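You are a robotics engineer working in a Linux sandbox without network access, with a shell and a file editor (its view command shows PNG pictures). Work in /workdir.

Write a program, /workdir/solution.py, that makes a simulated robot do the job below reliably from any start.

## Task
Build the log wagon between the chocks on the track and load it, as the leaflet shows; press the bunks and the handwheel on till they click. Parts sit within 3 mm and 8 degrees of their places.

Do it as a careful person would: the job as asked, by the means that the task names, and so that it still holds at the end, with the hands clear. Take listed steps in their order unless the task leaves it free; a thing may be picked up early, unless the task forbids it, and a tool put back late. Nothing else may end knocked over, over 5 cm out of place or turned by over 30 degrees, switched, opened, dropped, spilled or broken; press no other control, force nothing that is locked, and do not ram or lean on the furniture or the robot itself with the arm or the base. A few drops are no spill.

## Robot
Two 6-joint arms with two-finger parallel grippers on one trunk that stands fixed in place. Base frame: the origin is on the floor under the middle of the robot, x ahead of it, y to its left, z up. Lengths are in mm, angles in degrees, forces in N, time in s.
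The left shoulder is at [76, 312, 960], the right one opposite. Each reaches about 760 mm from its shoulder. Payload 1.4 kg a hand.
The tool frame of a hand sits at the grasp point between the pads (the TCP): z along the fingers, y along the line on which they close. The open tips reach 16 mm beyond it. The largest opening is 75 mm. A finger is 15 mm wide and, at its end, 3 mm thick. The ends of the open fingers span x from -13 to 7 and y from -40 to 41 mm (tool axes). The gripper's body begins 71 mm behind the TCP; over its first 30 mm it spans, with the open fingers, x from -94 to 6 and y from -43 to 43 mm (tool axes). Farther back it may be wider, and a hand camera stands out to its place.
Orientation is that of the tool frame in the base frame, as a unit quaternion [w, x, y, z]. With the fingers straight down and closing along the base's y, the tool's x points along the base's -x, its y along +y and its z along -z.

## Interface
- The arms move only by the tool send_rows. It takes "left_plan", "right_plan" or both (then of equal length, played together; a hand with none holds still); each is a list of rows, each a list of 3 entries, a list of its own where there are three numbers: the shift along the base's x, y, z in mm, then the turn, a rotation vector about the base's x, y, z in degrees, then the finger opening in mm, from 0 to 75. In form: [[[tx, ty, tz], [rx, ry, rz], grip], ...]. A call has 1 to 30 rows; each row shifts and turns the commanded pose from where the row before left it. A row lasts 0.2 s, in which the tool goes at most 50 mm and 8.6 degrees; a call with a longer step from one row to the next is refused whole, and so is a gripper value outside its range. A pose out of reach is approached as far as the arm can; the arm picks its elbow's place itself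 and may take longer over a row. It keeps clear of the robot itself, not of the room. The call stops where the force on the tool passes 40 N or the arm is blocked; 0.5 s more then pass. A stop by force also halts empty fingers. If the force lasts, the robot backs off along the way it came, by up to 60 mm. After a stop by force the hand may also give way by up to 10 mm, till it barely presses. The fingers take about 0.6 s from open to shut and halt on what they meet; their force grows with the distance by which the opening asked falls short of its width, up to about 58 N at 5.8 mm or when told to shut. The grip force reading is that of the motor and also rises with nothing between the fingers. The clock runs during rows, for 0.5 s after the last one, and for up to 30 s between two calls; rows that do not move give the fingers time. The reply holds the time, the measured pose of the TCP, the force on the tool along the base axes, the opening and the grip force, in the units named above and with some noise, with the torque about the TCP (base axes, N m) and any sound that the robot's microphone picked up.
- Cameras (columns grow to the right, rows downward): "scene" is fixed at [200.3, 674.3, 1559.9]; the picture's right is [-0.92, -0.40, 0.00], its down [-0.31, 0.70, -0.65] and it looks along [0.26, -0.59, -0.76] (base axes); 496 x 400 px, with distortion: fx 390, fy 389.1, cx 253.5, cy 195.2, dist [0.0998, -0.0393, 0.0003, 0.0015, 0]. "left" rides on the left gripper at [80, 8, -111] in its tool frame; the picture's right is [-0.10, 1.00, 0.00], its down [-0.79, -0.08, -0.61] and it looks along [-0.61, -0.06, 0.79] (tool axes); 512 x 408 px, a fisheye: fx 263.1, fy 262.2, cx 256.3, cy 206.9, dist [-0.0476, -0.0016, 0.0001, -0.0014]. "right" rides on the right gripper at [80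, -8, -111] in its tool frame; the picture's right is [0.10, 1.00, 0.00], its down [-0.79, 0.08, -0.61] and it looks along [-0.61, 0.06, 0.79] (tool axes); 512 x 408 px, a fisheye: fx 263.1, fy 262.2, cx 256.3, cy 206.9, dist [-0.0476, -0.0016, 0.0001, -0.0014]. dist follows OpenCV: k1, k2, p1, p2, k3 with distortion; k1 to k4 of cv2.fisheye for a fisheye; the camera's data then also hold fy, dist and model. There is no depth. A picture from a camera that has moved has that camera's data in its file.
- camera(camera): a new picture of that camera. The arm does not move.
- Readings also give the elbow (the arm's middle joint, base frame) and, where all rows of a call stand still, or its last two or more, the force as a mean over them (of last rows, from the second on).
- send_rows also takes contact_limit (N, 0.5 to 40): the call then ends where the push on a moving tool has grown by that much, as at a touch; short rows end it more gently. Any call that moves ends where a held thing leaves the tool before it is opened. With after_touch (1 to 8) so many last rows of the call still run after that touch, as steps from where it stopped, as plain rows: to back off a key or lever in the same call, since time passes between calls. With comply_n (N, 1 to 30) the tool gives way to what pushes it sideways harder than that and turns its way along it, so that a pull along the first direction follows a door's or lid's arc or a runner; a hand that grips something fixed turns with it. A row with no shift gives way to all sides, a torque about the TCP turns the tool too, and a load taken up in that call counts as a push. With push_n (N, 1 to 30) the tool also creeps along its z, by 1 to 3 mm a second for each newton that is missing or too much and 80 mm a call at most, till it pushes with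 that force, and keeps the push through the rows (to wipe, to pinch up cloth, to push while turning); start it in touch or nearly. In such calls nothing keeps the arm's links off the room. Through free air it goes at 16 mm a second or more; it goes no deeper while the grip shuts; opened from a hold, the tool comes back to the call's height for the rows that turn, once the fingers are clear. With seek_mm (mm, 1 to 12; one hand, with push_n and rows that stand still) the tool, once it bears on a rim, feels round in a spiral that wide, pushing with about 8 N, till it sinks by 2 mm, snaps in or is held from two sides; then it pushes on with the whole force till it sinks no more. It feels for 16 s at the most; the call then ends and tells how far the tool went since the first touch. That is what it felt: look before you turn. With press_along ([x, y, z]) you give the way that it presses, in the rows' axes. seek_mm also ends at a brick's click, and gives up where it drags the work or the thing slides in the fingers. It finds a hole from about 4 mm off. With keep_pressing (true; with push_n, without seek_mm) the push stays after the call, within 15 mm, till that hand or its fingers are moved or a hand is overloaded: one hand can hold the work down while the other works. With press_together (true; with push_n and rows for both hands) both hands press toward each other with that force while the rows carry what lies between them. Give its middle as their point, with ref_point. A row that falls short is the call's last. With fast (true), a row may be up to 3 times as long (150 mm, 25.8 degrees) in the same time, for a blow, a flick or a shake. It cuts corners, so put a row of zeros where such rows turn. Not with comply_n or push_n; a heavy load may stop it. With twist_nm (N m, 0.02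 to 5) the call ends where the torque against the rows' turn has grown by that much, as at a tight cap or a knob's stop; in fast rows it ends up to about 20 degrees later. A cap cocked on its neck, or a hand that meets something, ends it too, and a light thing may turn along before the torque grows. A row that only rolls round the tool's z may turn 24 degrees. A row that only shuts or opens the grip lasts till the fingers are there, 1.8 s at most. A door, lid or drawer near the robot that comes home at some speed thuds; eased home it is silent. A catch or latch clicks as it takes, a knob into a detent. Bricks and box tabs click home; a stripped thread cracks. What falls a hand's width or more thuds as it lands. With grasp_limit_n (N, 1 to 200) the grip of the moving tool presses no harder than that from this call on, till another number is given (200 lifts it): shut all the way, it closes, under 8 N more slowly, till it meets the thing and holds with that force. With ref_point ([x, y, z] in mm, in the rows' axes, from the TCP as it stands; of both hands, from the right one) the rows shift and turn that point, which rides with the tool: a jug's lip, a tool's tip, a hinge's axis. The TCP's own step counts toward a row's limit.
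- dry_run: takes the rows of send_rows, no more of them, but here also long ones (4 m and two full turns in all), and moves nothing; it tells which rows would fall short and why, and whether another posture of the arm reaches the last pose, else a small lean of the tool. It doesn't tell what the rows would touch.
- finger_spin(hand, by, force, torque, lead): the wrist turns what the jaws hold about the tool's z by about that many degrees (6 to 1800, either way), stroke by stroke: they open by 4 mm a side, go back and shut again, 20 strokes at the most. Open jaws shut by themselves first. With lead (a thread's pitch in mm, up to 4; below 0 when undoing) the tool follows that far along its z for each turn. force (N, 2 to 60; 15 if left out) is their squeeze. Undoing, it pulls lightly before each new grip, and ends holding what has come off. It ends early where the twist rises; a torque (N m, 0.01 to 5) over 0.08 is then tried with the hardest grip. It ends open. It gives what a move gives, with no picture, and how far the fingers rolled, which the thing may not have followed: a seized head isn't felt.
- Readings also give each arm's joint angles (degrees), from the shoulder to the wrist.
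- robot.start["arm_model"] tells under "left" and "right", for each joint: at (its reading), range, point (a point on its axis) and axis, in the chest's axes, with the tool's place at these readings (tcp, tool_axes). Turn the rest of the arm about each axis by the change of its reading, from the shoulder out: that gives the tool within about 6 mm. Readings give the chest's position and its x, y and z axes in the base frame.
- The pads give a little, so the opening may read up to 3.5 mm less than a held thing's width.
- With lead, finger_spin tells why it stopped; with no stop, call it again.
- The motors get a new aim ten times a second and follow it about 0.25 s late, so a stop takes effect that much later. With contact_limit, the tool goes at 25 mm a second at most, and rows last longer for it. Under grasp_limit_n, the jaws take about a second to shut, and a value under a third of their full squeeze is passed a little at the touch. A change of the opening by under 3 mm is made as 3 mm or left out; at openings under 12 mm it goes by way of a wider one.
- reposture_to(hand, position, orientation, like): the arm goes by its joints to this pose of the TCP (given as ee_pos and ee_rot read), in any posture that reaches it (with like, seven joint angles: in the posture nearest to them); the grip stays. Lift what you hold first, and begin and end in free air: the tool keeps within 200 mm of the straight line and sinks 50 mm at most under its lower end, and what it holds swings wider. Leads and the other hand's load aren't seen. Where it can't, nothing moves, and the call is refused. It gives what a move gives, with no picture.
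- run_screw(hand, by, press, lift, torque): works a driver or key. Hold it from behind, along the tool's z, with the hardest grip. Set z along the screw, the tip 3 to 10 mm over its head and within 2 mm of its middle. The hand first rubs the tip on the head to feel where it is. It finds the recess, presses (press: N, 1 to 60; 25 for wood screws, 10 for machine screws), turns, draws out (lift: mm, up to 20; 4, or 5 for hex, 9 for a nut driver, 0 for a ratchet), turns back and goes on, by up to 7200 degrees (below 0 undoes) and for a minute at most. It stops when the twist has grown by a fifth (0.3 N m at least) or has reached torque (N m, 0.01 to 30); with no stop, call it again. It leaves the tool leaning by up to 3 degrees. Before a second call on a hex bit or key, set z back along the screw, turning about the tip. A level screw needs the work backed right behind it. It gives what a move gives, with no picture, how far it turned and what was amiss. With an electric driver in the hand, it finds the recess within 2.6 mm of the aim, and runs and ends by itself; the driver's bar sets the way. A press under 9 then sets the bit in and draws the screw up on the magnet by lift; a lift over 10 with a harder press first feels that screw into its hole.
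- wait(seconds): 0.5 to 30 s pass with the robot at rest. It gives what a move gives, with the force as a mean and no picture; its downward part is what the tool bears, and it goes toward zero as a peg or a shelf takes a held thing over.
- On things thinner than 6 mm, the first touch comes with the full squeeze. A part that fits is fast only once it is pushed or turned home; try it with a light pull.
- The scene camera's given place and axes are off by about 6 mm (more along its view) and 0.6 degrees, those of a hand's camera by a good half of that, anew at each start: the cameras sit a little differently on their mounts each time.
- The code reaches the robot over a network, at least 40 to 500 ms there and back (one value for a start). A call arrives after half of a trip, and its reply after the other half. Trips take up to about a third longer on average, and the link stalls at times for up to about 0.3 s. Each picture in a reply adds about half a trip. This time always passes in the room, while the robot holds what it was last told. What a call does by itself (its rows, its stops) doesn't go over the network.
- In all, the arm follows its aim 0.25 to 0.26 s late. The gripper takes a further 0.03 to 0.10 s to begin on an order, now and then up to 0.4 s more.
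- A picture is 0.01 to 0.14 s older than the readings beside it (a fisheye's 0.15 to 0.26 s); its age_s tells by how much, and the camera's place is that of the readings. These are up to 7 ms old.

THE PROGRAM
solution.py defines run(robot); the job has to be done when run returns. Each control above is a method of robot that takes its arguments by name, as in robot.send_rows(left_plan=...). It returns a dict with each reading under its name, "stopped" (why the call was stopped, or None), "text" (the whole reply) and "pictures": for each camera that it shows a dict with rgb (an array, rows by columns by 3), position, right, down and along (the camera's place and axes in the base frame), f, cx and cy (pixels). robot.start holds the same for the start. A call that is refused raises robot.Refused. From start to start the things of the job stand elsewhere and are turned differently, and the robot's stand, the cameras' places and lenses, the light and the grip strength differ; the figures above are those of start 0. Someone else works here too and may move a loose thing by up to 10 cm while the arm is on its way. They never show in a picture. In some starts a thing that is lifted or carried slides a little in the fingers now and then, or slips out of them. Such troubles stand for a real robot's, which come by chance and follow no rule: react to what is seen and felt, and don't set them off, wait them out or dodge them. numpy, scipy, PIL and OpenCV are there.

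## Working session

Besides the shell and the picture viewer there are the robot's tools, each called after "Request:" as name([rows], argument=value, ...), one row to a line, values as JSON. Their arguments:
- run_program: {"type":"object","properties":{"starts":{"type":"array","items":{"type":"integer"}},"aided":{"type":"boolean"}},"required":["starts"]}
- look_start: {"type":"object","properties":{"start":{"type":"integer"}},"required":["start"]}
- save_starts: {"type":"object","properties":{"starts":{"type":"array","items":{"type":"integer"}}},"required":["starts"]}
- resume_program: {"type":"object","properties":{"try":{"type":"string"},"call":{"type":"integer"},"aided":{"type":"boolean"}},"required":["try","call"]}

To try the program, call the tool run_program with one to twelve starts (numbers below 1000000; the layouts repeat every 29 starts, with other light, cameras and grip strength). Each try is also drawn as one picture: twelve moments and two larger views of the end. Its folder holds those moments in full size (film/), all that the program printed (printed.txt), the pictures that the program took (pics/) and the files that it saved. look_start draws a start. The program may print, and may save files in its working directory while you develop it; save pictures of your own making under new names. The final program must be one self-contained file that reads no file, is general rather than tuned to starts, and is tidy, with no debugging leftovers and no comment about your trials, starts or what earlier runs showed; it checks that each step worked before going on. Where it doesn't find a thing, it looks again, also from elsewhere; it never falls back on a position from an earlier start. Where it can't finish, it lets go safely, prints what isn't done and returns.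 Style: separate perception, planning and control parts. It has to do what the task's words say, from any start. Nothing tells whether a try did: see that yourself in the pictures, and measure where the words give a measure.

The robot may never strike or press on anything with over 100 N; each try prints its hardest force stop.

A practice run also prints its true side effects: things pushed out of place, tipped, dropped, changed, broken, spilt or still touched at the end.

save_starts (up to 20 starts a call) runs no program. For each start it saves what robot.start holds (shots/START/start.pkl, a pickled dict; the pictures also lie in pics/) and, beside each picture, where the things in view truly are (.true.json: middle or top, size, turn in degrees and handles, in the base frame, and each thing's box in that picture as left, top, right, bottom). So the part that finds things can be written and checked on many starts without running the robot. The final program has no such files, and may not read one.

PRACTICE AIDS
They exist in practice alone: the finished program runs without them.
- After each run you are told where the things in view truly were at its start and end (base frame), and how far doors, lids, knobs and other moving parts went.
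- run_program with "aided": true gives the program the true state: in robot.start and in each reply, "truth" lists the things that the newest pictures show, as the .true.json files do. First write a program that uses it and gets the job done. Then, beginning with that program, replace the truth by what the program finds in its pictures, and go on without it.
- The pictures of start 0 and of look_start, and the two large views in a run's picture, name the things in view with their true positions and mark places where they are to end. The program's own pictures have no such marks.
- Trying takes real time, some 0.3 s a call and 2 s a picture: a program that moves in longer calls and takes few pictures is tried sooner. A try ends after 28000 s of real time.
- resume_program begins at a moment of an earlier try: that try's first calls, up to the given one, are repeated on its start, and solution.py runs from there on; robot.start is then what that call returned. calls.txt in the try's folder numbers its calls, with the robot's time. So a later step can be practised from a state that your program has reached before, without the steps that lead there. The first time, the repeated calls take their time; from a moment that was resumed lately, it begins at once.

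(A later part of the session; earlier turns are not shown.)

```bash
cd /workdir; cat src/60_worker.py src/61_search.py
```

```text
# ======================================================================================================
# Control: looking and moving with both arms
# ======================================================================================================

ARMS_APART = 26.0


class Worker:
    """Both hands, in the scene that they see."""

    def __init__(self, robot):
        self.link, self.scene = Link(robot), Scene()
        self.left, self.right = self.hands = [Hand(self.link, side) for side in ("left", "right")]

    def other(self, hand):
        return self.right if hand is self.left else self.left

    def obstacles(self, hand, *but):
        return self.scene.room + self.scene.solids(hand.held, *but) + self.other(hand).solids.grown(ARMS_APART)

    def snap(self, hand):
        """A new picture, taken at rest and placed by the mat's grid."""
        for _ in range(3):
            view = View(self.link.call("camera", camera=hand.side)["pictures"][hand.side], hand.lens, hand.opening)
            if gap(view.pose, hand.kinematics.forward(hand.motors) @ hand.nominal_mount)[0] < 4:
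                break
            self.link.call("wait", seconds=0.5)
        view.read, view.screens = hand.read, self.other(hand).solids
        if not hand.mount_known:
            mount = measure_mount([view], hand.nominal_mount)
            if mount is not None:
                hand.calibration.mount, hand.mount_known = mount, True
        view.mount = hand.calibration.mount
        self.scene.origin = register(view, *hand.calibration.expect(view.read), self.scene.origin)
        self.scene.views.append(view)
        return view

    def look(self, hands, spreads=None, expected=None):
        """Takes a picture with each hand and fits the given things anew. Gives those that should show but don't."""
        views = {hand: self.snap(hand) for hand in hands}
        shots = list(views.values())
        for hand, view in views.items():
            if hand.held:
                hand.held.carrier, hand.held.own = view, inverse(view.mount) @ hand.held.own
        if min(view.share for view in shots) < 0.8 or not spreads:
            self.scene.adjust({}, shots)
        priors, missing = {}, []
        for thing, spread in (spreads or {}).items():
            axes = thing.carrier.tool[:3, :3] if thing.carrier in shots else np.eye(3)
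            eyes = self.scene.witnesses(thing, shots)
            for spread in [KEPT] * (eyes < 2 and thing.measured) + [IN_HAND, SLID] if spread is IN_HAND else [spread]:
                fit, prior = self.scene.follow(thing, shots, spread, axes, (expected or {}).get(thing, ()))
                if fit.support > LOOKS[thing.kind].least - 0.1 * (spread is not KEPT):
                    thing.pose, priors[thing] = fit.pose, prior
                    thing.measured = spread is KEPT or eyes > 1
                    break
            else:
                missing += [thing] * (eyes > 0)
        self.fits = self.scene.adjust(priors, shots) if priors else {}
        for hand, view in views.items():
            hand.calibration.learn(view.read, view.pose, view.covariance)
            if hand.held:
                hand.held.carrier, hand.held.own = hand, view.mount @ hand.held.own
        return missing

    def see(self, hands, spreads, expected=None):
        """As look, but each of the things has to show."""
        missing = self.look(hands, spreads, expected)
        for thing in missing:
            thing.doubted = True
        if missing:
            raise Trouble(f"the {missing[0].kind.name} is not where it was")

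    def go(self, hand, posture):
        route = plan_path(hand.arm, hand.posture, posture, hand.opening, self.obstacles(hand), hand.load)
        if route is None:
            raise Trouble(f"no free way for the {hand.side} arm")
        hand.swing(route)

    def park(self, hand):
        posture = parked(hand.arm, self.scene.room)
        if np.abs(hand.posture - posture).max() > 6:
            self.go(hand, posture)

    def face(self, hand, target, distance, elevation, azimuths=(0,), extra=Solids(), fault=None):
        """Brings the hand's camera to see a point; tells whether it could."""
        obstacles = self.obstacles(hand)
        postures = plan_views(hand.arm, np.array(target, float), hand.opening, obstacles + extra, distance, elevation, azimuths, fault)
        for posture in itertools.islice(postures, 8):
            route = plan_path(hand.arm, hand.posture, posture, hand.opening, obstacles, hand.load, roundabout=False)
            if route:
                hand.swing(route)
                return True
        return False

    def take(self, hand, thing, hold, force=200):
        """Grasps a thing and lifts it clear."""
        grip = inverse(thing.pose) @ hold.tool

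        def tool_at(height):
            tool = thing.pose @ grip
            return shifted(tool, way_out(tool) * height)

        hand.set_opening(hold.opening)
        self.go(hand, hand.arm.solve(tool_at(HOVER)))
        self.see([hand], {thing: RESTING})
        hand.line(tool_at(16), 4)
        hand.line(tool_at(5), 3)
        self.see([hand], {thing: RESTING})
        hand.glide(PAD, apply(tool_at(0), PAD), 1.5)
        opening = hand.set_opening(0, force)
        if not (hand.grips if hold.grip.rough else -4.0 < opening - hold.grip.width < 1.0):
            thing.doubted = True
            raise Trouble(f"the fingers shut to {opening:.0f} mm on the {thing.kind.name}")
        thing.mount_on(hand)
        thing.own[1, 3] -= apply(thing.own, apply(grip, PAD))[1]
        hand.held, thing.measured = thing, False
        hand.line(shifted(hand.tool, (thing.kind.depth + 16) * EZ), learn=False)
        if not hold.grip.rough:
            self.see([hand], {thing: IN_HAND})

    def let_go(self, hand, opening, carrier=None):
        hand.held.mount_on(carrier)
        hand.held = None
        hand.set_opening(opening, 200)
        hand.line(shifted(hand.tool, way_out(hand.tool) * HOVER), 6, learn=False)

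    def set_down(self, hand, stage):
        """Sets the held part down on the mat."""
        part = hand.held
        hold = plan_release(hand.arm, part, hand.opening + 1.5, stage.released, self.scene.room + self.scene.solids(part))
        if hold is None:
            raise Trouble(f"the {part.kind.name} can't be set down with this grip")
        part.own = inverse(hold.tool) @ stage.released
        self.go(hand, hand.arm.solve(shifted(hold.tool, 24 * EZ)))
        self.look([hand], {part: IN_HAND})
        hand.line(shifted(stage.released, 6 * EZ) @ inverse(part.own), 3)
        self.look([hand], {part: IN_HAND})
        hand.glide(apply(part.own, part.kind.centre), apply(stage.released, part.kind.centre) - 0.5 * EZ, 1.3, 3)
        self.let_go(hand, hold.opening)
        part.pose = shifted(stage.settled, (part.centre - apply(stage.settled, part.kind.centre)) * [1, 1, 0])
        part.doubted = bool(self.look([hand], {part: RESTING}))

    def withdraw(self, hand):
        """Takes a hand up from what it was at when its work broke off."""
        part = hand.held
        if part and not hand.grips:
            hand.held, part.doubted = None, True
            part.mount_on(None)
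            part.pose = flat_pose(*part.centre[:2], MAT_Z) @ part.kind.lying(part.pose[:3, :3])
        elif hand.grips and not part:
            hand.set_opening(hand.opening + 10)
        if hand.arm.clearance(hand.posture[None], hand.opening, self.obstacles(hand), hand.load)[0] < 10:
            hand.line(shifted(hand.tool, HOVER * (EZ if hand.held else way_out(hand.tool))), 6, learn=False)

    def put_away(self, hand):
        stage = plan_putting_away(hand.arm, hand.held, hand.opening + 1.5, self.scene)
        if stage is None:
            raise Trouble(f"there is no room to set the {hand.held.kind.name} down")
        self.park(self.other(hand))
        self.set_down(hand, stage)

    def touch(self, hand, touch, thing):
        """Stands the shut fingertips on a thing."""
        point = apply(inverse(thing.pose) @ touch.tool, touch.tip)

        def tool_at(height):
            return shifted(touch.tool, apply(thing.pose, point) - apply(touch.tool, touch.tip) + height * EZ)

        hand.set_opening(0, 200)
        self.go(hand, hand.arm.solve(tool_at(18)))
        self.see([hand], {thing: SEATED if thing.kind is FRAME else RESTING})
        hand.line(tool_at(7), 3)
        self.look([hand])
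        hand.line(tool_at(1), 2)

    def drag(self, hand, part, drag):
        self.touch(hand, drag.touch, part)
        hand.wipe(drag.shift, 2.0)
        hand.line(shifted(hand.tool, 24 * EZ), 6, learn=False)
        part.pose, part.doubted = shifted(part.pose, drag.shift), True
# ======================================================================================================
# Control: looking for things
# ======================================================================================================

class Searcher(Worker):
    """Takes the cameras to where things may be, till it has found them."""

    KIT = {FRAME_BOARD: 1, FRAME: 1, STAKE: 4, COUPLER: 2, HANDWHEEL: 1, LOG_BOARD: 1, LOG: 3, BUNK: 2, WHEELSET: 2}
    # Where things are sought first, as corners of a region about the track's middle.
    LEFT, RIGHT = ((-240, 130), (300, 420)), ((-240, -470), (150, -100))
    TABLE = ((-250, -520), (320, 520))

    def survey(self):
        """Finds the track, the leaflet behind it and the kit on both sides."""
        scene = self.scene
        self.glance()
        if not self.gather(TRACK, 1, np.array([(330, -150), (700, 280)])):
            raise Trouble("the track was not found")
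        track = scene.of(TRACK)[0]
        track.pose = TRACK.nearest(track.pose, flat_pose(0, 0, 0, -90))
        scene.map_wall()
        if not self.gather(LEAFLET, 1, self.region(((190, -200), (290, 80)))):
            raise Trouble("the leaflet was not found")
        scene.headroom = 88
        self.scan(self.region(((-160, 0), (-140, 0))), ((0, 65),), 2)
        scene.map_mat()
        for corners, ways, kinds in ((self.LEFT, ((0, 68), (-55, 52), (55, 52)), list(self.KIT)[:5]),
                                     (self.RIGHT, ((35, 62), (-40, 60)), list(self.KIT)[5:])):
            scene.views.clear()
            self.scan(self.region(corners), ways)
            for kind in kinds:
                hints = [board.pose @ hole for board in scene.of(FRAME_BOARD) for hole in stake_holes() if kind is STAKE]
                self.gather(kind, self.KIT[kind], self.region(corners), hints)
        scene.headroom = 0
        scene.views.clear()

    def glance(self):
        """First pictures from high up, from which each arm learns how it truly stands."""
        for hand, spots in ((self.left, ((390, 200, 0, 5), (400, 90, -15, 10), (430, 330, 10, 25))),
                            (self.right, ((390, -130, 10, 5), (400, -20, 20, 10), (420, -260, 0, 20)))):
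            if hand is self.right:
                hand.calibration.share_origin(self.left.calibration)
            for x, y, yaw, lean in spots:
                self.go(hand, hand.arm.solve(pose((x, y, 900), about(EZ, yaw) @ about(EY, -lean) @ DOWN)))
                self.look([hand])
            self.park(hand)

    def region(self, corners):
        return self.scene.of(TRACK)[0].pose[:2, 3] + corners

    def scan(self, corners, ways, hands=1, distance=240):
        """Takes pictures of a region with the nearest hands, from each (azimuth, elevation)."""
        counts = np.maximum(np.round(np.ptp(corners, axis=0) / 200), 1)
        spots = np.array(list(itertools.product(*(low + (high - low) * (np.arange(count) + 0.5) / count
                                                  for low, high, count in zip(*corners, counts)))))
        away = np.array([np.linalg.norm(spots - hand.arm.base[:2], axis=1) for hand in self.hands])
        for hand, own, other in zip(self.hands, away, away[::-1]):
            for spot in spots[(own <= other) | (own < 640) & (hands > 1)]:
                self.park(self.other(hand))
                for azimuth, elevation in ways:
                    if self.face(hand, (*spot, 755), distance, elevation, (azimuth,)):
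                        self.look([hand])

    def seek(self, kind, count, corners, hints=(), top=MAT_Z + 12, but=()):
        """The poses of up to so many things of a kind; it looks again from elsewhere if need be."""
        found = []
        for ways in (((-30, 75), (60, 45)), ((20, 50), (-70, 45)), None):
            others = self.scene.solids(*but) + union(kind.shape.body.at(t) for t in found)
            more, doubtful = find(kind, list(self.scene.views), (*corners[0], MAT_Z),
                                  (*corners[1], MAT_Z if kind in LANDMARKS else top), count - len(found), others, hints)
            found, hints = found + more, ()
            if len(found) == count or ways is None:
                return found
            for spot in doubtful[:2]:
                self.scan(np.array([spot[:2]] * 2), ways, 1, 280 if kind in LANDMARKS else 170)
            if not doubtful or ways[0][0] > 0:
                self.scan(corners, ways[:1])

    def gather(self, kind, count, corners, hints=()):
        """Adds things of a kind to the scene; tells whether there were so many."""
        found = self.seek(kind, count, corners, hints)
        self.scene.things += [Thing(kind, t) for t in found]
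        return len(found) == count

    def search(self, kind, lost=None):
        """The pose of a missing thing: round where it was last, or else anywhere on the table; or None."""
        scene, table = self.scene, self.region(self.TABLE)
        wagon = self.region(((-60, -150), (60, 150)))
        regions = [lost.centre[:2] + np.array([[-reach], [reach]]) for reach in (125, 230) if lost]
        regions += [self.region(corners) for corners in (self.LEFT, self.RIGHT, ((-240, -140), (150, 160)))]
        scene.headroom = 60
        try:
            for k, corners in enumerate(np.clip(regions, *table)):
                scene.views.clear()
                near = bool(lost) and k == 0
                self.scan(corners, ((0, 70), (-55, 50), (55, 50)) if near else ((-35, 62), (35, 62)), 1 + near)
                top = MAT_Z + (105 if ((corners[0] < wagon[1]) & (corners[1] > wagon[0])).all() else 30)
                for t in self.seek(kind, 1, corners, top=top, but=[lost] * bool(lost)):
                    return t
        finally:
            scene.headroom = 0
        return None
```

```bash
cd /workdir; cat src/62_place.py src/70_job.py
```

```text
# ======================================================================================================
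# Control: putting a part in its place
# ======================================================================================================

class Fitting:
    """Puts the part that a hand holds in a place, while the other hand watches."""

    OFFSETS = ((0, 0), (0, 0), (0.9, 0), (-0.9, 0), (0, 0.9), (0, -0.9))

    def __init__(self, worker, hand, place):
        self.worker, self.scene, self.hand, self.place = worker, worker.scene, hand, place
        self.part, self.helper, self.eyes = hand.held, worker.other(hand), [hand]
        self.depth, self.hold, self.turned, self.clicks = place.kind.depth, None, np.eye(4), worker.link.clicks

    def run(self):
        self.bring()
        for offset in self.OFFSETS:
            self.align(np.r_[offset, 0])
            if self.enter(np.r_[offset, 0]):
                break
            self.hand.line(self.tool_at(self.depth + 16), 4, learn=False)
        else:
            raise Trouble(f"the {self.place.name} does not go in")
        self.place.part = self.part
        self.worker.let_go(self.hand, self.hold.opening, self.place.below.part)
        self.worker.see(self.eyes, {self.part: LET_GO} | self.bearers(), {self.part: [self.place.kind.nearest(self.place.over(), self.part.pose)]} | self.rockings())

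    def goal(self, height):
        return self.place.over(height) @ self.turned

    def tool_at(self, height):
        return self.goal(height) @ inverse(self.part.own)

    def bearers(self):
        """The parts under the place, with how far each may have moved."""
        return {thing: SEATED for thing in self.scene.things
                if self.place.below.part.rides_on(thing) and thing.kind not in LANDMARKS}

    def rockings(self):
        """How the frame may stand while a part bears on it beyond its wheels."""
        below, x = self.place.below, self.place.own[0, 3]
        if abs(x) <= AXLE_X or below.kind is not FRAME:
            return {}
        axle = pose((np.sign(x) * AXLE_X, 0, SEAT_Z))
        return {below.part: [below.over() @ axle @ spun(EY, np.sign(x) * angle) @ inverse(axle) for angle in (0, 1.5, 3, 4.5, 6)]}

    def see(self):
        self.worker.see(self.eyes, {self.part: IN_HAND} | self.bearers(), self.rockings())

    def bring(self):
        """Carries the part to above its place, and brings the other camera to where it sees the work."""
        hand, part, goal = self.hand, self.part, self.place.over()
        self.hold = plan_release(hand.arm, part, hand.opening + 1.5, goal, self.scene.room + self.scene.solids(part), True)
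        if self.hold is None:
            raise Trouble(f"the {self.place.name} can't be put in with this grip")
        self.turned = inverse(goal) @ self.hold.tool @ part.own
        self.worker.go(hand, hand.arm.solve(self.tool_at(self.place.entry)))
        working = union(hand.arm.solids(hand.arm.solve(self.tool_at(height)), hand.opening + 16)
                        for height in (0, self.place.entry + 12))
        point = apply(self.place.over(self.depth / 2), part.kind.centre)
        own_sight = unit(point - apply(self.hold.tool, hand.arm.mount[:3, 3]))
        screens = hand.arm.solids(hand.arm.solve(self.hold.tool), hand.opening) + self.scene.solids(part)
        screens, marks = screens.near(point, 200), apply(self.place.over(self.depth / 2), part.kind.shape.skin[:24])

        def fault(eye):
            return 9 * screens.hides(marks, eye).mean() ** 2 + 5 * (unit(point - eye) @ own_sight) ** 2

        if self.worker.face(self.helper, point, 190, 35, range(-60, 61, 20), working.grown(ARMS_APART) + part.solids, fault):
            self.eyes.append(self.helper)
        self.see()

    def align(self, offset):
        """Brings the part to just above where it enters, by what the cameras see."""
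        hand = self.hand
        for attempt in range(4):
            if attempt or self.place.entry > self.depth + 20:
                hand.line(self.tool_at(self.depth + 17), 4)
            hand.line(self.tool_at(self.depth + 8), 2.5)
            self.see()
            for height in (4.5, 1.5):
                goal = shifted(self.goal(self.depth + height), offset)
                hand.glide(self.part.own[:3, 3], goal[:3, 3])
            if np.linalg.norm((self.part.pose - goal)[:2, 3]) < 0.8 and gap(self.part.pose, goal)[1] < 1.5:
                break

    def lower(self, height, offset):
        """Lets the part down to a height, or till it is held up; gives the height at which it shows."""
        self.hand.glide(self.part.own[:3, 3], self.goal(height)[:3, 3] + offset, 0.9, 3)
        self.see()
        return self.place.miss(self.part)[0][2]

    def enter(self, offset):
        """Lets the part down into its place; tells whether it went in."""
        if self.lower(self.depth - 4, offset) > self.depth - 2:
            return False
        return self.lower(0, np.zeros(3)) < 0.5 * self.depth


class Pressing(Fitting):
    """Puts in a part that has to be pressed till it clicks."""

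    def enter(self, offset):
        self.lower(self.depth - 4, offset)
        if not self.clicked and np.linalg.norm(self.place.miss(self.part)[0][:2]) < 2.5:
            self.press()
            if not self.clicked:
                self.see()
        self.place.clicked = self.clicked or np.abs(self.place.miss(self.part)[0]).max() < 0.8
        return self.place.clicked

    @property
    def clicked(self):
        return self.worker.link.clicks > self.clicks

    def press(self):
        self.hand.press(25, seek_mm=3)
        for force in (30, 30):
            if not self.clicked:
                self.hand.press(force)
        self.hand.ease()


class SteadiedPressing(Pressing):
    """Presses a part on beyond the wheels, while the other hand keeps the wagon from tipping."""

    SPOTS = ((-22, 0, DECK_Z), (-52, 0, DECK_Z + 14))

    def press(self):
        helper, frame, watching = self.helper, self.place.below.part, self.helper.posture
        touches = (plan_touch(helper.arm, apply(frame.pose, spot), self.worker.obstacles(helper)) for spot in self.SPOTS)
        touch = min(filter(None, touches), key=lambda touch: touch.cost, default=None)
        if touch is None:
            raise Trouble("the other hand can't hold the wagon down")
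        self.worker.touch(helper, touch, frame)
        try:
            helper.press(25, keep_pressing=True)
            super().press()
        finally:
            helper.ease()
            helper.line(shifted(helper.tool, HOVER * EZ), 6, learn=False)
            self.worker.go(helper, watching)
# ======================================================================================================
# Control: the job
# ======================================================================================================

FITTINGS = {BUNK: Pressing, HANDWHEEL: SteadiedPressing}


class Job(Searcher):
    """Fills the wagon's places one after the other, and makes good what goes wrong on the way."""

    def __init__(self, robot):
        super().__init__(robot)
        self.places, self.tried, self.refit = [], [], False

    def build(self):
        self.survey()
        self.places = wagon_places(self.scene.of(TRACK)[0])
        self.fill()

    def fill(self):
        efforts = collections.Counter()
        while max(efforts.values(), default=0) < 16:
            place = self.next_place()
            efforts[place] += 1
            try:
                if any(thing.doubted and not self.holder(thing) for thing in self.scene.things):
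                    self.clear_doubts()
                elif place:
                    self.work_on(place)
                elif self.review():
                    return
            except Trouble as trouble:
                print(f"{place.name if place else 'last look'}: {trouble}")
                self.break_off()

    def break_off(self):
        for hand in self.hands:
            with contextlib.suppress(Trouble):
                self.withdraw(hand)

    def finish(self):
        """Leaves the hands empty and clear of the wagon."""
        self.break_off()
        for hand in self.hands:
            with contextlib.suppress(Trouble):
                if hand.held:
                    self.put_away(hand)
                self.park(hand)

    def holder(self, thing):
        return next((hand for hand in self.hands if hand.held is thing), None)

    def loose(self, kind):
        return [thing for thing in self.scene.of(kind) if not any(place.part is thing and place.done for place in self.places)]

    def next_place(self):
        """The first place that lacks its part. A part that has come to lie in an empty place counts as put in."""
        for place in self.places:
            for part in self.loose(place.kind) if place.below.part and not place.done and place.kind not in FITTINGS else ():
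                if place.holds(part) and not self.holder(part):
                    place.part = part
                    part.mount_on(place.below.part)
        return next((place for place in self.places if not place.done), None)

    def clear_doubts(self):
        """Finds the things again that were not where they had been."""
        for thing in self.scene.things:
            if thing.doubted and not self.holder(thing):
                found = self.search(thing.kind, thing)
                thing.doubted = False
                if found is not None and not any(place.part is thing and place.clicked for place in self.places):
                    thing.pose = thing.kind.nearest(found, thing.pose)

    def plan(self, place):
        """The part to move next for a place, and how."""
        arms = [hand.arm for hand in self.hands]
        fitters = [self.right.arm] if place.kind is HANDWHEEL else arms
        parts = self.loose(place.kind)
        routes = [Route(arms, fitters, part, part.kind, place.over(), self.scene, self.tried) for part in parts]
        best, limit = None, np.inf
        for route in routes:
            transfer = route.direct(limit)
            if transfer:
                best, limit = (route.part, transfer), transfer.cost
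        limit -= DETOUR
        for route in routes:
            transfer = route.staged(limit)
            if transfer:
                best, limit = (route.part, transfer), transfer.cost - 2
        rough = (Route(arms, [], part, as_it_lies(part), None, self.scene, self.tried) for part in parts)
        for route in itertools.chain(routes, rough) if best is None else ():
            transfer = route.nearer()
            if transfer:
                return route.part, transfer
        return best

    def work_on(self, place):
        """Takes one step towards filling a place."""
        hand = next((hand for hand in self.hands if hand.held), None)
        if hand and self.refit and hand.held.kind is place.kind:
            self.refit = False
            return self.fit(hand, place)
        if hand:
            return self.put_away(hand)
        if not self.loose(place.kind):
            found = self.search(place.kind)
            if found is None:
                raise Trouble(f"no {place.kind.name} was found")
            return self.scene.things.append(Thing(place.kind, found))
        plan = self.plan(place)
        if plan:
            return self.carry_out(place, *plan)
        self.drag_nearer(place.kind)

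    def drag_nearer(self, kind):
        """Drags a part that no hand can grasp where it lies."""
        options = [(plan_drag(hand.arm, part, self.scene), hand, part) for hand in self.hands for part in self.loose(kind)]
        options = [option for option in options if option[0]]
        if not options:
            raise Trouble(f"there is no way to take a {kind.name}")
        drag, hand, part = min(options, key=lambda option: option[0].cost)
        self.park(self.other(hand))
        self.drag(hand, part, drag)

    def carry_out(self, place, part, transfer):
        hand = self.left if transfer.arm is self.left.arm else self.right
        self.park(self.other(hand))
        self.tried.append(transfer.take.tool)
        self.take(hand, part, transfer.take)
        self.tried[-1] = transfer.put.tool
        if transfer.stage:
            self.set_down(hand, transfer.stage)
            part.doubted |= transfer.take.grip.rough
        else:
            self.refit = True
            self.fit(hand, place)
        if transfer.stage or place.done:
            self.refit = False
            self.tried.pop()

    def fit(self, hand, place):
        FITTINGS.get(place.kind, Fitting)(self, hand, place).run()

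    def review(self):
        """Looks over both ends of the wagon; tells whether all is still in its place."""
        frame = self.scene.of(FRAME)[0]
        for side in SIDES:
            point = apply(frame.pose, (75 * side, 0, 65))
            for hand in self.hands:
                self.park(hand)
            eyes = [hand for hand in self.hands if self.face(hand, point, 200, 42, range(-40, 41, 20))]
            parts = [part for part in self.scene.of(COUPLER, HANDWHEEL, STAKE, LOG) if np.linalg.norm(part.centre - point) < 90]
            if eyes:
                self.see(eyes, dict.fromkeys([frame, *parts], SEATED))
        return self.next_place() is None


def run(robot):
    job = Job(robot)
    try:
        job.build()
    except Trouble as trouble:
        print(trouble)
    finally:
        job.finish()
    undone = [place.name for place in job.places if not place.done]
    if job.places and not undone:
        print("The wagon is built and loaded.")
    else:
        print("Not done:", ", ".join(undone) or "the whole wagon")
```

```bash
cd /workdir; cat src/42_grasps.py src/43_pushes.py
```

```text
# ======================================================================================================
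# Planning: grasps, and the way of a part to its place
# ======================================================================================================

HOVER = 28.0
DETOUR = 2.0
Site = collections.namedtuple("Site", "pose obstacles gap final", defaults=[False])
Hold = collections.namedtuple("Hold", "cost grip tool opening")
Transfer = collections.namedtuple("Transfer", "cost arm take put stage", defaults=[None])


def way_out(tool):
    """The way in which open fingers leave a part: as nearly upward as their pads allow."""
    return unit(EZ - tool[:3, 1] * tool[2, 1])


def stretch_cost(arm, tools):
    """What it costs to have the tool at each pose and a little above it; infinite out of reach."""
    low, high = (arm.solve(pose(height * EZ) @ tools) for height in (0, 18))
    spare = np.minimum(arm.spare(low), arm.spare(high))
    inward = np.maximum(low[:, 0] - 45, 0)
    return np.where((spare > -2) & (inward < 22), (np.maximum(16 - spare, 0) / 9) ** 2 + (inward / 12) ** 2, np.inf)


class Holds:
    """All ways for one arm to hold a part at a site; their room is worked out only when it is asked for.

    The tool's poses that have been tried in vain cost more."""

    def __init__(self, arm, kind, site, ways, tried=(), need=0.0):
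        self.arm, self.kind, self.site, self.ways, self.need = arm, kind, site, ways, need
        tilts = kind.tilts if site.final else {}
        self.tools = site.pose @ np.array([*kind.symmetries, *tilts.values()]) @ np.array([grip.pose for grip in ways])[:, None]
        self.costs = np.full(self.tools.shape[:2], np.inf)
        upright = self.tools[..., 2, 2] < -0.3
        if upright.any():
            roll = np.degrees(np.arcsin(np.abs(self.tools[upright][:, 2, 1])))
            self.costs[upright] = stretch_cost(arm, self.tools[upright]) + (roll / 22) ** 2
        self.costs += np.r_[np.zeros(len(kind.symmetries)), (np.array(list(tilts)) / 3) ** 2]
        for tool in tried:
            self.costs += 3 * np.exp(-(((self.tools - tool) / [0.3, 0.3, 0.3, 25]) ** 2).sum((2, 3)))
        self.least = self.costs.min(1)
        self.obstacles = site.obstacles + kind.shape.body.at(site.pose)
        self.known = {}

    def best(self, k):
        """The best hold with the k-th grip, or None."""
        if k not in self.known:
            self.known[k] = self._search(k)
        return self.known[k]

    def offers(self, limit=np.inf, fitting=False):
        """Whether there is a hold that costs less than the limit."""
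        return any(self.least[k] + self.ways[k].cost < limit and self.best(k) and self.best(k).cost + self.ways[k].cost < limit
                   for k in np.argsort(self.least) if self.ways[k].fitting or not fitting)

    def _search(self, k):
        order = np.argsort(self.costs[k])[:16]
        order = order[np.isfinite(self.costs[k, order])]
        grip, found = self.ways[k], None
        if not len(order):
            return None
        for play in {self.site.gap, min(self.site.gap, 3.5), 2.0}:
            opening, tools = max(min(grip.width + 2 * play, 75), 12.5), self.tools[k, order]
            costs = self.costs[k, order] + 0.3 * (self.site.gap - play) + (play < 3)
            if found is not None and costs.min() > found.cost:
                continue
            rooms = self.arm.clearance(self.arm.solve(tools), opening, self.obstacles)
            costs += (np.maximum(2.5 - rooms, 0) / 2) ** 2
            for j in np.argsort(costs):
                if rooms[j] < self.need or found is not None and costs[j] > found.cost:
                    continue
                way = [shifted(tools[j], way_out(tools[j]) * height) for height in (7, 15, HOVER)]
                if self.arm.clearance(self.arm.solve(np.array(way)), opening, self.obstacles).min() >= self.need:
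                    found = Hold(costs[j], grip, tools[j], opening)
        return found


def pairings(takes, puts, fitting):
    """The least that each grip of each arm can cost at two sites, as (cost, grip's number, holds, holds)."""
    return [(cost, k, take, put) for take in takes for put in puts if take.arm is put.arm
            for k, cost in enumerate(take.least + put.least + [grip.cost for grip in take.ways])
            if cost < np.inf and (take.ways[k].fitting or not fitting)]


def best_transfer(options, limit=np.inf):
    """The cheapest of the pairings that has room at both sites, or None."""
    best = None
    for least, k, takes, puts in sorted(options, key=lambda option: option[0]):
        if least >= limit:
            break
        if puts.best(k) and takes.best(k):
            cost = takes.ways[k].cost + takes.best(k).cost + puts.best(k).cost
            if cost < limit:
                best, limit = Transfer(cost, takes.arm, takes.best(k), puts.best(k)), cost
    return best


def stages(kind, spots, obstacles):
    """Ways to set a part down on the mat at one of the spots, clear of the obstacles."""
    for spot, rest in itertools.product(spots, kind.rests):
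        seen = []
        for yaw in range(0, 360, 30):
            released, settled = (flat_pose(*spot, MAT_Z, yaw) @ t for t in rest)
            if all(gap(kind.nearest(released, other), other)[1] > 5 for other in seen):
                seen.append(released)
                if obstacles.distance(apply(settled, kind.shape.skin)).min() > 14:
                    yield Rest(released, settled)


def as_it_lies(part):
    """The part's kind with rough grips, which pinch it whichever way it is turned, and with its present rest."""
    kind, hull = copy.copy(part.kind), apply(part.pose, part.kind.shape.hull) - part.centre
    kind.symmetries, kind.axis, kind.grips = np.eye(4)[None], None, []
    kind.rests = [Rest(kind.lying(part.pose[:3, :3], 2), kind.lying(part.pose[:3, :3]))]
    for closing in turns(EZ, np.radians(range(0, 360, 15))) @ EY:
        low, high = np.sort(hull @ closing)[[0, -1]]
        middle = part.centre + closing * (low + high) / 2
        ways = grips(high - low, closing, -EZ, [middle, middle + 2.5 * EZ], LEANS, fitting=False, cost=(high - low) / 10)
        kind.grips += [grip._replace(pose=inverse(part.pose) @ grip.pose, rough=True) for grip in ways if grip.width < 62]
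    return kind


class Route:
    """Plans how a part gets from where it lies to its place: at once, or by way of the mat."""

    def __init__(self, arms, fitters, part, kind, goal, scene, tried):
        self.arms, self.part, self.kind, self.scene, self.tried = arms, part, kind, scene, tried
        self.obstacles = scene.room + scene.solids(part)
        self.takes, self.puts = self.holds(arms, part.pose, 8), self.holds(fitters, goal, 4, True)

    def holds(self, arms, t, play, final=False):
        return [Holds(arm, self.kind, Site(t, self.obstacles, play, final), self.kind.grips, self.tried) for arm in arms]

    def stages(self, topple):
        found = stages(self.kind, self.scene.free_spots(self.part), self.scene.solids(self.part))
        return [stage for stage in found if topple or np.array_equal(*stage)]

    def direct(self, limit=np.inf):
        return best_transfer(pairings(self.takes, self.puts, True), limit)

    def staged(self, limit=np.inf):
        """The first transfer of the best way by the mat, with the cost of both."""
        options, best = [], None
        for stage in self.stages(False) if any(puts.offers(limit, True) for puts in self.puts) and self.can_take() else ():
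            holds = self.holds(self.arms, stage.settled, 6)
            legs = pairings(self.takes, holds, False), pairings(holds, self.puts, True)
            if all(legs):
                options.append(([min(option[0] for option in leg) for leg in legs], legs, stage))
        for least, legs, stage in sorted(options, key=lambda option: sum(option[0]))[:24]:
            first = sum(least) < limit and best_transfer(legs[0], limit - least[1])
            second = first and best_transfer(legs[1], limit - first.cost)
            if second:
                best = first._replace(cost=first.cost + second.cost, stage=stage)
                limit = best.cost - 0.5
        return best

    def can_take(self):
        return any(takes.offers() for takes in self.takes)

    def nearer(self):
        """A transfer to the mat that leaves the part more upright, or else just in the open."""
        options = []
        for stage in self.stages(True) if self.can_take() else ():
            leg = pairings(self.takes, self.holds(self.arms, stage.released, 3), False)
            if leg:
                options.append((min(option[0] for option in leg) + 12 * (1 - stage.settled[2, 2]), leg, stage))
        for _, leg, stage in sorted(options, key=lambda option: option[0])[:40]:
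            first = best_transfer(leg)
            if first:
                return first._replace(stage=stage)
        return None


def plan_release(arm, part, width, t, obstacles, final=False):
    """How an arm can have the part that it holds at a pose and let go of it there, or None."""
    return Holds(arm, part.kind, Site(t, obstacles, 7, final), [Grip(inverse(part.own), width, 0.0, True)], need=-2.2).best(0)


def plan_putting_away(arm, part, width, scene):
    """A stage on which an arm can let go of the part that it holds: upright, or else just as it is held."""
    spots, others = scene.free_spots(part), scene.solids(part)
    options = sorted(stages(part.kind, spots, others), key=lambda stage: -stage.released[2, 2])
    options += [Rest(*[flat_pose(*spot, MAT_Z) @ part.kind.lying(part.pose[:3, :3], 5)] * 2) for spot in spots]
    holds = ((plan_release(arm, part, width, stage.released, scene.room + others), stage) for stage in options)
    best = min(itertools.islice((pair for pair in holds if pair[0]), 6), key=lambda pair: pair[0].cost, default=None)
# ======================================================================================================
# Planning: work with the shut fingertips
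# ======================================================================================================

TIP_CORNERS = np.array([(x, y, 16.0) for x in (-4.5, 6.5) for y in (-2.4, 2.4)])
Touch = collections.namedtuple("Touch", "cost arm tool tip")
Drag = collections.namedtuple("Drag", "cost touch shift")


def touches(arm, point, yaws, leans, rolls):
    """Ways to stand the shut fingertips on a point, the most upright and least stretched first."""
    bearing = np.degrees(np.arctan2(*(point - arm.base)[1::-1]))
    yaw, lean, roll = np.radians(np.array(list(itertools.product(bearing + np.array(yaws), leans, rolls))).T)
    tools = np.tile(np.eye(4), (len(yaw), 1, 1))
    tools[:, :3, :3] = turns(EZ, yaw) @ turns(EY, -lean) @ DOWN @ turns(EZ, roll)
    heights = tools[:, 2, :3] @ TIP_CORNERS.T
    weights = np.exp(heights.min(1, keepdims=True) - heights)
    tips = weights / weights.sum(1, keepdims=True) @ TIP_CORNERS
    tools[:, :3, 3] = point - np.einsum("nij,nj->ni", tools[:, :3, :3], tips)
    q = arm.solve(tools)
    spare = arm.spare(q)
    costs = (lean / 0.45) ** 2 + (np.maximum(16 - spare, 0) / 9) ** 2 + (np.maximum(q[:, 0] - 45, 0) / 12) ** 2
    return [Touch(costs[k], arm, tools[k], tips[k]) for k in np.argsort(costs) if spare[k] > -3 and q[k, 0] < 67]


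def first_roomy(options, obstacles, shifts, need):
    """The first of the touches that has room with its tool at each of these shifts, or None."""
    for first in range(0, len(options), 60):
        left = options[first:first + 60]
        for shift in shifts:
            if left:
                arm = left[0].arm
                q = arm.solve(pose(shift) @ np.array([touch.tool for touch in left]))
                fine = (arm.clearance(q, 0, obstacles) > need) & (arm.spare(q) > -6)
                left = list(itertools.compress(left, fine))
        if left:
            return left[0]
    return None


def plan_touch(arm, point, obstacles):
    """How the shut fingertips can bear straight down on a point; or None."""
    options = touches(arm, point, range(-180, 180, 30), range(0, 51, 10), range(-180, 180, 20))
    return first_roomy(options, obstacles, np.outer((4, 12, HOVER), EZ), 2)


def top_of(part, spot):
    """The highest point of a part over a spot, or None."""
    points = np.array([(*spot, z) for z in part.centre[2] + np.arange(45, -10, -0.5)])
    return next(iter(points[part.solids.distance(points) < 0]), None)


def plan_drag(arm, part, scene):
    """How the shut fingertips can drag a part that can't be grasped to where it lies nearer and freer; or None."""
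    others, skin = scene.solids(part), apply(part.pose, part.kind.shape.skin) + 2.5 * EZ
    inward, ways = unit((arm.base - part.centre) * [1, 1, 0]), []
    for angle, length in itertools.product(range(-180, 180, 15), range(30, 111, 20)):
        shift = length * about(EZ, angle) @ inward
        if others.distance(np.concatenate([skin + share * shift for share in np.linspace(0.2, 1, 9)])).min() > 1:
            end = part.centre + shift
            reach, room = np.linalg.norm((end - arm.base)[:2]), others.distance(skin + shift + 9 * EZ).min()
            ways.append((max(reach - 560, 260 - reach, 0) / 10 + max(40 - room, 0) / 5 + length / 40, shift))
    for cost, shift in sorted(ways, key=lambda way: way[0])[:12]:
        for behind in (4, 0, -4, -8):
            point = top_of(part, (part.centre - behind * unit(shift))[:2])
            options = [] if point is None else touches(arm, point, (-15, 0, 15), range(0, 73, 4), range(-100, 101, 10))
            touch = first_roomy(options, scene.room + others, [0 * EZ, shift, shift / 2, 12 * EZ, shift + 20 * EZ], 1)
            if touch:
                return Drag(cost + touch.cost / 3 - behind / 4, touch, shift)
    return None
```

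```bash
cd /workdir; cat src/50_hand.py dev/dbg.py dev/lg.sh
```

```text
# ======================================================================================================
# Control: driving one arm
# ======================================================================================================

class Trouble(Exception):
    """A step did not work."""


class Link:
    """The robot, with its latest readings."""

    def __init__(self, robot):
        self.robot, self.reading, self.clicks = robot, robot.start, 0

    def call(self, name, **arguments):
        try:
            reply = getattr(self.robot, name)(**arguments)
        except self.robot.Refused as refusal:
            raise Trouble(f"{name} was refused: {refusal}") from refusal
        if "left_ee_pos" in reply:
            self.reading = reply
        heard = reply["text"].partition("heard:")[2].partition("\n")[0]
        self.clicks += "snap" in heard or "click" in heard
        return reply


class Hand:
    """Moves an arm to true poses.

    A joint follows its motor with some play, and the motor trails its aim by its friction, so each joint
    is led by both. The aims are kept with a slow offset in them; a quicker one fades as the arm moves."""

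    PLAY = np.array([0.15, 0.055, 0.0, 0.0, 0.11, 0.06])
    TRAIL = np.array([0.08, 0.28, 0.13, 0.58, 0.6, 0.58])

    def __init__(self, link, side):
        self.link, self.side = link, side
        self.arm = Arm(link.reading, side)
        self.kinematics, self.calibration = self.arm.kinematics, self.arm.calibration
        self.aim, self.wander, self.last_joints = self.motors, np.zeros(6), self.motors
        self.asked_opening = min(self.opening, 75.0)
        self.held, self.carrier = None, None
        picture = link.reading["pictures"][side]
        self.lens, self.mount_known = Lens(picture), False
        self.nominal_mount = self.calibration.mount = inverse(self.read) @ View(picture, self.lens, self.opening).pose

    @property
    def motors(self):
        return self.kinematics.solve(read_pose(self.link.reading, self.side))

    @property
    def joints(self):
        motors = self.motors
        self.last_joints = np.clip(self.last_joints, motors - self.PLAY, motors + self.PLAY)
        return self.last_joints

    @property
    def read(self):
        return self.kinematics.forward(self.joints)

    @property
    def tool(self):
        return self.calibration.tool(self.read)

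    pose = tool

    @property
    def solids(self):
        return self.arm.solids(self.posture, self.opening)

    @property
    def load(self):
        return None if self.held is None else apply(self.held.own, self.held.kind.shape.skin)

    @property
    def posture(self):
        return self.arm.solve(self.tool)

    @property
    def opening(self):
        return self.link.reading[self.side + "_opening"]

    @property
    def grips(self):
        """Whether the fingers are shut on something."""
        return self.asked_opening == 0 and self.opening > 1.5

    @property
    def force(self):
        return np.array(self.link.reading[self.side + "_wrist_force"])

    def joints_for(self, tool):
        return self.kinematics.solve(self.calibration.reading_for(tool))

    def rows(self, aims):
        """Rows that take the commanded pose through these joint angles."""
        poses, rows = self.kinematics.forward(np.array([self.aim, *aims])), []
        for a, b in zip(poses, poses[1:]):
            count = int((np.array(gap(a, b)) / (45, 8.2)).max()) + 1
            step = difference(b, a) / count
            rows += [[step[:3].tolist(), np.degrees(step[3:]).tolist(), self.asked_opening]] * count
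        return rows

    def send(self, rows, **options):
        return self.link.call("send_rows", **{self.side + "_plan": rows}, **options)

    def move(self, rows):
        reply = self.send(rows)
        if reply["stopped"] or "out of reach" in reply["text"]:
            self.forget_aim()
            raise Trouble(f"the {self.side} arm was stopped: {reply['stopped'] or 'out of reach'}")

    def still(self, count=1):
        return [[[0.0] * 3, [0.0] * 3, self.asked_opening]] * count

    def forget_aim(self):
        self.aim, self.wander = self.motors, np.zeros(6)

    def follow(self, path, learn=True):
        """Leads the joints through a list of angles."""
        path, before, first_motors, slack = np.array(path), self.joints, self.motors, self.PLAY + self.TRAIL
        lead, aims = np.clip(self.aim + self.wander - before, -slack, slack), []
        for q, step in zip(path, np.diff(path, axis=0, prepend=before[None])):
            share = np.clip(np.abs(step) / (0.3 * slack), 0, 1)
            lead = share * np.sign(step) * slack + (1 - share) * lead
            aims.append(q + lead)
        points = self.kinematics.forward(np.array([self.aim + self.wander, *aims]))[:, :3, 3]
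        length = np.linalg.norm(np.diff(points, axis=0), axis=1).sum()
        self.wander = self.wander * np.exp(-length / 9)
        low, high = self.kinematics.limits.T
        low = np.maximum(low + 0.5, [-999, -999, self.kinematics.straight + 3, -999, -999, -999])
        aims = np.clip(aims - self.wander, low, high - 0.5)
        rows = self.rows(aims) + self.still()
        for first in range(0, len(rows), 30):
            self.move(rows[first:first + 30])
        self.aim = aims[-1]
        for q in path:
            self.last_joints = np.where(np.abs(q - path[-1]) > 1.5 * slack, q, self.last_joints)
        if learn:
            self._learn_aim(first_motors, lead, length)

    def _learn_aim(self, before, lead, length):
        """A motor that has moved tells where its aim lies; one that stuck, that it lies near."""
        now, believed = self.motors, self.aim + self.wander
        slid = (np.abs(now - before) > 0.04) & ((length < 30) | (np.abs(lead) > 0.8 * self.TRAIL))
        way = np.sign(now - before if length < 30 else lead)
        surprise = np.where(slid, now + way * self.TRAIL, np.clip(believed, now - self.TRAIL, now + self.TRAIL)) - believed
        size = gap(self.kinematics.forward(believed + surprise), self.kinematics.forward(believed))[0]
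        lasting = max(np.interp(length, (20, 150), (0.15, 0.6)), np.interp(size, (2, 6), (0.15, 0.8)))
        self.aim = self.aim + lasting * surprise
        self.wander = self.wander + (1 - lasting) * np.array([0.6, 0.3, 0.6, 0.1, 0, 0]) * surprise

    def swing(self, route):
        """Goes through true postures by the joints, gently when it carries something."""
        q, stride = self.posture, (14, 5) if self.held else (32, 6.2)
        error = self.joints - q
        final = self.joints_for(self.arm.forward(route[-1])) - route[-1]
        path = []
        for goal in route:
            count = int(np.abs(goal - q).max() / 6) + 1
            while np.abs(goal - q).max() > 0.01:
                leg = np.linspace(q, goal, count + 1)
                poses = self.kinematics.forward(leg)
                if (np.array([gap(a, b) for a, b in zip(poses, poses[1:])]) < stride).all():
                    path += list(leg[1:])
                    break
                count += 1 + count // 5
            q = goal
        if len(path) > 1:
            path.insert(-1, 0.7 * path[-1] + 0.3 * path[-2])
        if path:
            self.follow(np.array(path) + np.linspace(error, final, len(path) + 1)[1:])

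    def line(self, tool, step=12.0, learn=True):
        """Goes straight to a true pose."""
        first, last = self.read, self.calibration.reading_for(tool)
        length, angle = gap(last, first)
        count = int(max(length / step, angle / 4)) + 1
        poses = [nudged(first, difference(last, first) * (k + 1) / count) for k in range(count)]
        self.follow(self.kinematics.solve(np.array(poses)), learn)

    def shift(self, step):
        """Shifts the commanded pose, with no lead."""
        self.move([[np.array(step).tolist(), [0.0] * 3, self.asked_opening]] + self.still())
        self.aim = self.kinematics.solve(shifted(self.kinematics.forward(self.aim), step))

    def press(self, force, **options):
        """Presses straight down."""
        self.send(self.still(3 if "seek_mm" in options else 12), push_n=force, press_along=[0, 0, -1], **options)
        self.forget_aim()

    def wipe(self, shift, force):
        """Presses down lightly and goes along a level shift."""
        count = int(np.linalg.norm(shift) / 6) + 1
        rows = self.still(6) + [[(shift / count).tolist(), [0.0] * 3, self.asked_opening]] * count
        self.send(rows + self.still(2), push_n=force, press_along=[0, 0, -1])
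        self.forget_aim()

    def ease(self):
        """Takes the strain off after pressing."""
        self.send(self.still(10), push_n=1.5, press_along=[0, 0, -1])
        self.forget_aim()

    def steer(self, aside):
        """A small step of the command that takes a point of the tool towards a level shift."""
        out = (self.tool[:3, 3] - self.arm.base) * [1, 1, 0]
        sweep = np.radians(np.cross(self.kinematics.axes[0], out))
        swing = aside @ unit(sweep)
        idle = np.sign(swing) * self.PLAY[0] - (self.motors - self.joints)[0]
        return 0.45 * aside / max(np.linalg.norm(aside) / 2.5, 1) + 0.6 * idle * sweep * (abs(swing) > 0.35)

    def glide(self, point, goal, pace=1.0, push=4.0):
        """Comes down steadily until a point of the tool is at the goal's height, steering it to the goal.

        Gives the height left, if the hand is held up though it is led lower by push."""
        led = height = (apply(self.tool, point) - goal)[2]
        while height > 0.3 and height - led < push + 5 * (self.force[2] < 1.5):
            step = min(pace, height + 0.3)
            self.shift(self.steer((goal - apply(self.tool, point)) * [1, 1, 0]) - step * EZ)
            height = (apply(self.tool, point) - goal)[2]
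            led = min(led - step + 0.08, height)
        return height

    def set_opening(self, opening, force=None):
        self.asked_opening = float(np.clip(opening, 0, 75))
        self.send(self.still(2), **({"grasp_limit_n": force} if force else {}))
        return self.opening
# ---- development harness ----
import pickle, time, os, re, traceback
np.set_printoptions(precision=2, suppress=True, linewidth=200)
cv2.setNumThreads(1)
class DBG:
    n=0; f=None; truth={}; t0=time.process_time(); shot=0; robot=None
def say(*a):
    if DBG.f is None: DBG.f=open('log.txt','w')
    print('[%d %.0fs]'%(DBG.n,time.process_time()-DBG.t0),*a,file=DBG.f,flush=True)
_call=Link.call
def call(self,name,**a):
    DBG.n+=1
    r=_call(self,name,**a)
    if r.get('truth'): DBG.last_truth=r['truth']
    for t in r.get('truth',[]): DBG.truth[(t['name'],tuple(t['centre']))]=t
    txt=r['text']; extra=[l for l in txt.split('\n') if not re.match(r'(time_s|left_|right_|chest|$)',l)]
    if name!='camera' and (r.get('stopped') or len(extra)>DBG.__dict__.get('quiet',1)): say('   >>',name,{k:v for k,v in a.items() if 'plan' not in k},r.get('stopped'),' / '.join(extra)[:400])
    return r
Link.call=call
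def dd(a,b):
    d=difference(a,b); d[3:]=np.degrees(d[3:]); return d
def overlay(v,things,scene,centre,name,half=80,sc=3):
    u=np.round(v.project(centre)).astype(int); u=np.clip(u,half-20,[511-half+20,407-half+20])
    im=cv2.warpAffine(v.rgb[:,:,::-1],np.array([[-sc,0,sc*(u[0]+half)],[0,-sc,sc*(u[1]+half)]],float),(2*half*sc,2*half*sc),flags=cv2.INTER_CUBIC)
    im=(255*(im/255.)**0.7).astype(np.uint8)
    for t,col in zip(things,[(0,0,255),(255,255,0),(0,255,255),(255,0,255)]*3):
        for q in (u+half-visible_lines(t.kind.shape,t.pose,v,scene.screens(t))[1])*sc: cv2.circle(im,tuple(np.round(q*16).astype(int)),14,col,-1,cv2.LINE_AA,4)
    cv2.putText(im,name,(5,18),0,0.55,(0,255,255),2); os.makedirs('o',exist_ok=True); cv2.imwrite('o/'+name+'.jpg',im,[1,88])
_look=Worker.look
def look(self,hands,spreads=None,expected=None):
    before={t:t.pose for t in spreads or {}}; own={t:t.own for t in before}; tools=[h.tool for h in hands]
    missing=_look(self,hands,spreads,expected); views=list(self.scene.views)[-len(hands):]
    for k,(h,v,t) in enumerate(zip(hands,views,tools)):
        name='%03d'%v.n
        say('  look',name,h.side,'share %.2f'%v.share,'innov',dd(h.tool,t),'doubt %.2f'%v.doubt(h.tool[:3,3]))
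        if spreads: overlay(v,list(spreads),self.scene,list(spreads)[0].centre,name)
        if DBG.__dict__.get('keep',True):
            os.makedirs('w',exist_ok=True)
            pickle.dump(dict(rgb=v.rgb,side=h.side,pose=v.pose,cov=v.covariance,share=v.share,mount=v.mount,opening=v.fingers.opening,screens=(v.screens.poses,v.screens.halves,v.screens.round),things=[(t.kind.name,t.pose,t is h.held) for t in self.scene.things]),open('w/'+name+'.pkl','wb'))
    for t in before:
        f=self.fits.get(t)
        say('     ',t.kind.name,'MISSING' if t in missing else 'HIDDEN' if f is None else ' '.join('%.2f/%d'%e for e in f.each),'own moved',dd(t.own,own[t]),'at',t.pose[:3,3])
    return missing
Worker.look=look
class _P(pickle.Pickler):
    def persistent_id(s,o):
        if isinstance(o,Kind): return ('kind',o.name)
        if isinstance(o,type) and globals().get(o.__name__) is o: return ('class',o.__name__)
        if o is DBG.robot: return ('robot','')
class _U(pickle.Unpickler):
    def persistent_load(s,p):
        if p[0]=='kind': return [k for k in globals().values() if isinstance(k,Kind) and k.name==p[1]][0]
        return globals()[p[1]] if p[0]=='class' else DBG.robot
def checkpoint(w,name):
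    views=w.scene.views; w.scene.views=collections.deque(maxlen=views.maxlen); reading=w.link.reading; w.link.reading={k:v for k,v in reading.items() if k!='pictures'}
    with open('cp_%s.pkl'%name,'wb') as f: _P(f).dump((w,DBG.n,DBG.truth))
    w.scene.views=views; w.link.reading=reading; say('== checkpoint',name,'call',DBG.n)
def restore(robot,path):
    DBG.robot=robot; w,DBG.n,DBG.truth=_U(open(path,'rb')).load(); return w
def save_lens(robot):
    if 'left' in robot.start.get('pictures',{}): pickle.dump(robot.start['pictures'],open('lens.pkl','wb'))

_restore=restore
def restore(robot,path):
    w=_restore(robot,path)
    for h in w.hands:
        if not hasattr(h,'wander'): h.wander=np.zeros(6); h.last_joints=h.motors
    return w
_plan=Job.plan
def plan(self,place):
    t0=time.process_time(); r=_plan(self,place)
    if r is None: say('PLAN',place.name,'NONE','%.1fs'%(time.process_time()-t0)); return r
    part,tr=r; say('PLAN',place.name,part.centre,tr.arm.side,'cost %.1f'%tr.cost,'take',tr.take.tool[:3,2],'%.0f'%tr.take.opening,'put',tr.put.tool[:3,2],'%.0f'%tr.put.opening,'stage',tr.stage and tr.stage.settled[:3,3],'%.1fs'%(time.process_time()-t0)); return r
Job.plan=plan
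def traced(cls,name,show):
    f=getattr(cls,name)
    def g(self,*a,**k):
        r=f(self,*a,**k); say('  ',name,*show(self,r,*a)); return r
    setattr(cls,name,g)
def _miss(f): m=f.place.miss(f.part); return m[0],'%.1f'%m[1]
traced(Fitting,'align',lambda s,r,*a:_miss(s)); traced(Fitting,'lower',lambda s,r,*a:(a[0],*_miss(s),s.hand.force))
traced(Fitting,'run',lambda s,r,*a:('RESULT',s.place.name,*_miss(s)))
traced(Hand,'ease',lambda s,r,*a:(s.side,s.force,s.tool[:3,3])); traced(Worker,'drag',lambda s,r,*a:(a[2].shift,)); traced(Worker,'let_go',lambda s,r,*a:(a[0].force,))
traced(Hand,'press',lambda s,r,*a:(s.side,a,s.link.clicks,s.force)); traced(Worker,'take',lambda s,r,*a:('opening',a[0].opening))
Builder=Job
_refine=refine
def refine(kind,t,views,others):
    t0=time.process_time(); f=_refine(kind,t,views,others)
    if f.support>LOOKS[kind].least-0.15: say('     refine',kind.name,apply(f.pose,kind.centre),'s%.2f p%.2f'%(f.support,paint_score(kind,f.pose,views)),'up %.2f'%f.pose[2,2],len(views),'%.1fs'%(time.process_time()-t0))
    return f
_find=find
def find(kind,views,low,high,count,others,hints=()):
    r=_find(kind,views,low,high,count,others,hints); say('FIND',kind.name,count,len(views),'views ->',[apply(t,kind.centre) for t in r[0]],len(r[1]))
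    if getattr(DBG,'keepfind',True) and DBG.f is not None:
        os.makedirs('f',exist_ok=True); pickle.dump(dict(kind=kind.name,views=[getattr(v,'n',None) for v in views],low=low,high=high,count=count,others=(others.poses,others.halves,others.round),hints=hints,found=r[0]),open('f/%03d_%s.pkl'%(DBG.n,kind.name.replace(' ','')),'wb'))
    return r
_snap=Worker.snap
def snap(self,hand):
    v=_snap(self,hand); v.n=DBG.n; return v
Worker.snap=snap

import builtins
def print(*a,**k):
    if 'file' in k: return builtins.print(*a,**k)
    say('PRINT',*a); DBG.troubles=DBG.__dict__.get('troubles',0)+1
    if str(a[0]).startswith(('Not done','The wagon','CRASH','calls')): builtins.print(*[str(x)[:60] for x in a])
_work_on=Job.work_on
def work_on(self,place):
    if DBG.n>2000 or DBG.__dict__.get('troubles',0)>11: raise RuntimeError('dev cap')
    checkpoint(self,'%04d'%DBG.n); return _work_on(self,place)
Job.work_on=work_on
_glide=Hand.glide
def glide(self,point,goal,*a):
    n=DBG.n; r=_glide(self,point,goal,*a); say('     glide',self.side,'left %.1f'%r,'off',(apply(self.tool,point)-goal)[:2],'F',self.force,DBG.n-n,'calls'); return r
Hand.glide=glide
for _n in ('search','put_away','withdraw','review','set_down'): traced(Job,_n,lambda s,r,*a:(r if not isinstance(r,np.ndarray) else r[:3,3],))
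_run=run
def run(robot):
    DBG.robot=robot; save_lens(robot)
    try: _run(robot)
    except Exception: say(traceback.format_exc()); print('CRASH',traceback.format_exc()[-400:])
    print('calls',DBG.n,'cpu %.0f'%(time.process_time()-DBG.t0))
#!/bin/bash
# lg.sh RUN FROM TO [all]
if [ -z "$4" ]; then F='look \|own moved\|refine\|glide\|checkpoint\|withdraw'; else F='checkpoint\|withdraw'; fi
awk -F'[][ ]' -v a=$2 -v b=$3 '$2>=a && $2<=b' /workdir/runs/$1/log.txt | grep -v "$F" | sed -E 's/(left|right) joints allow a turn about the tool.s z of: \[[^]]*\]//; s/; the commanded pose is now the measured one//; s/ +/ /g; s/^\[([0-9]+) [0-9]+s\]/\1/' | cut -c1-${W:-170}
```

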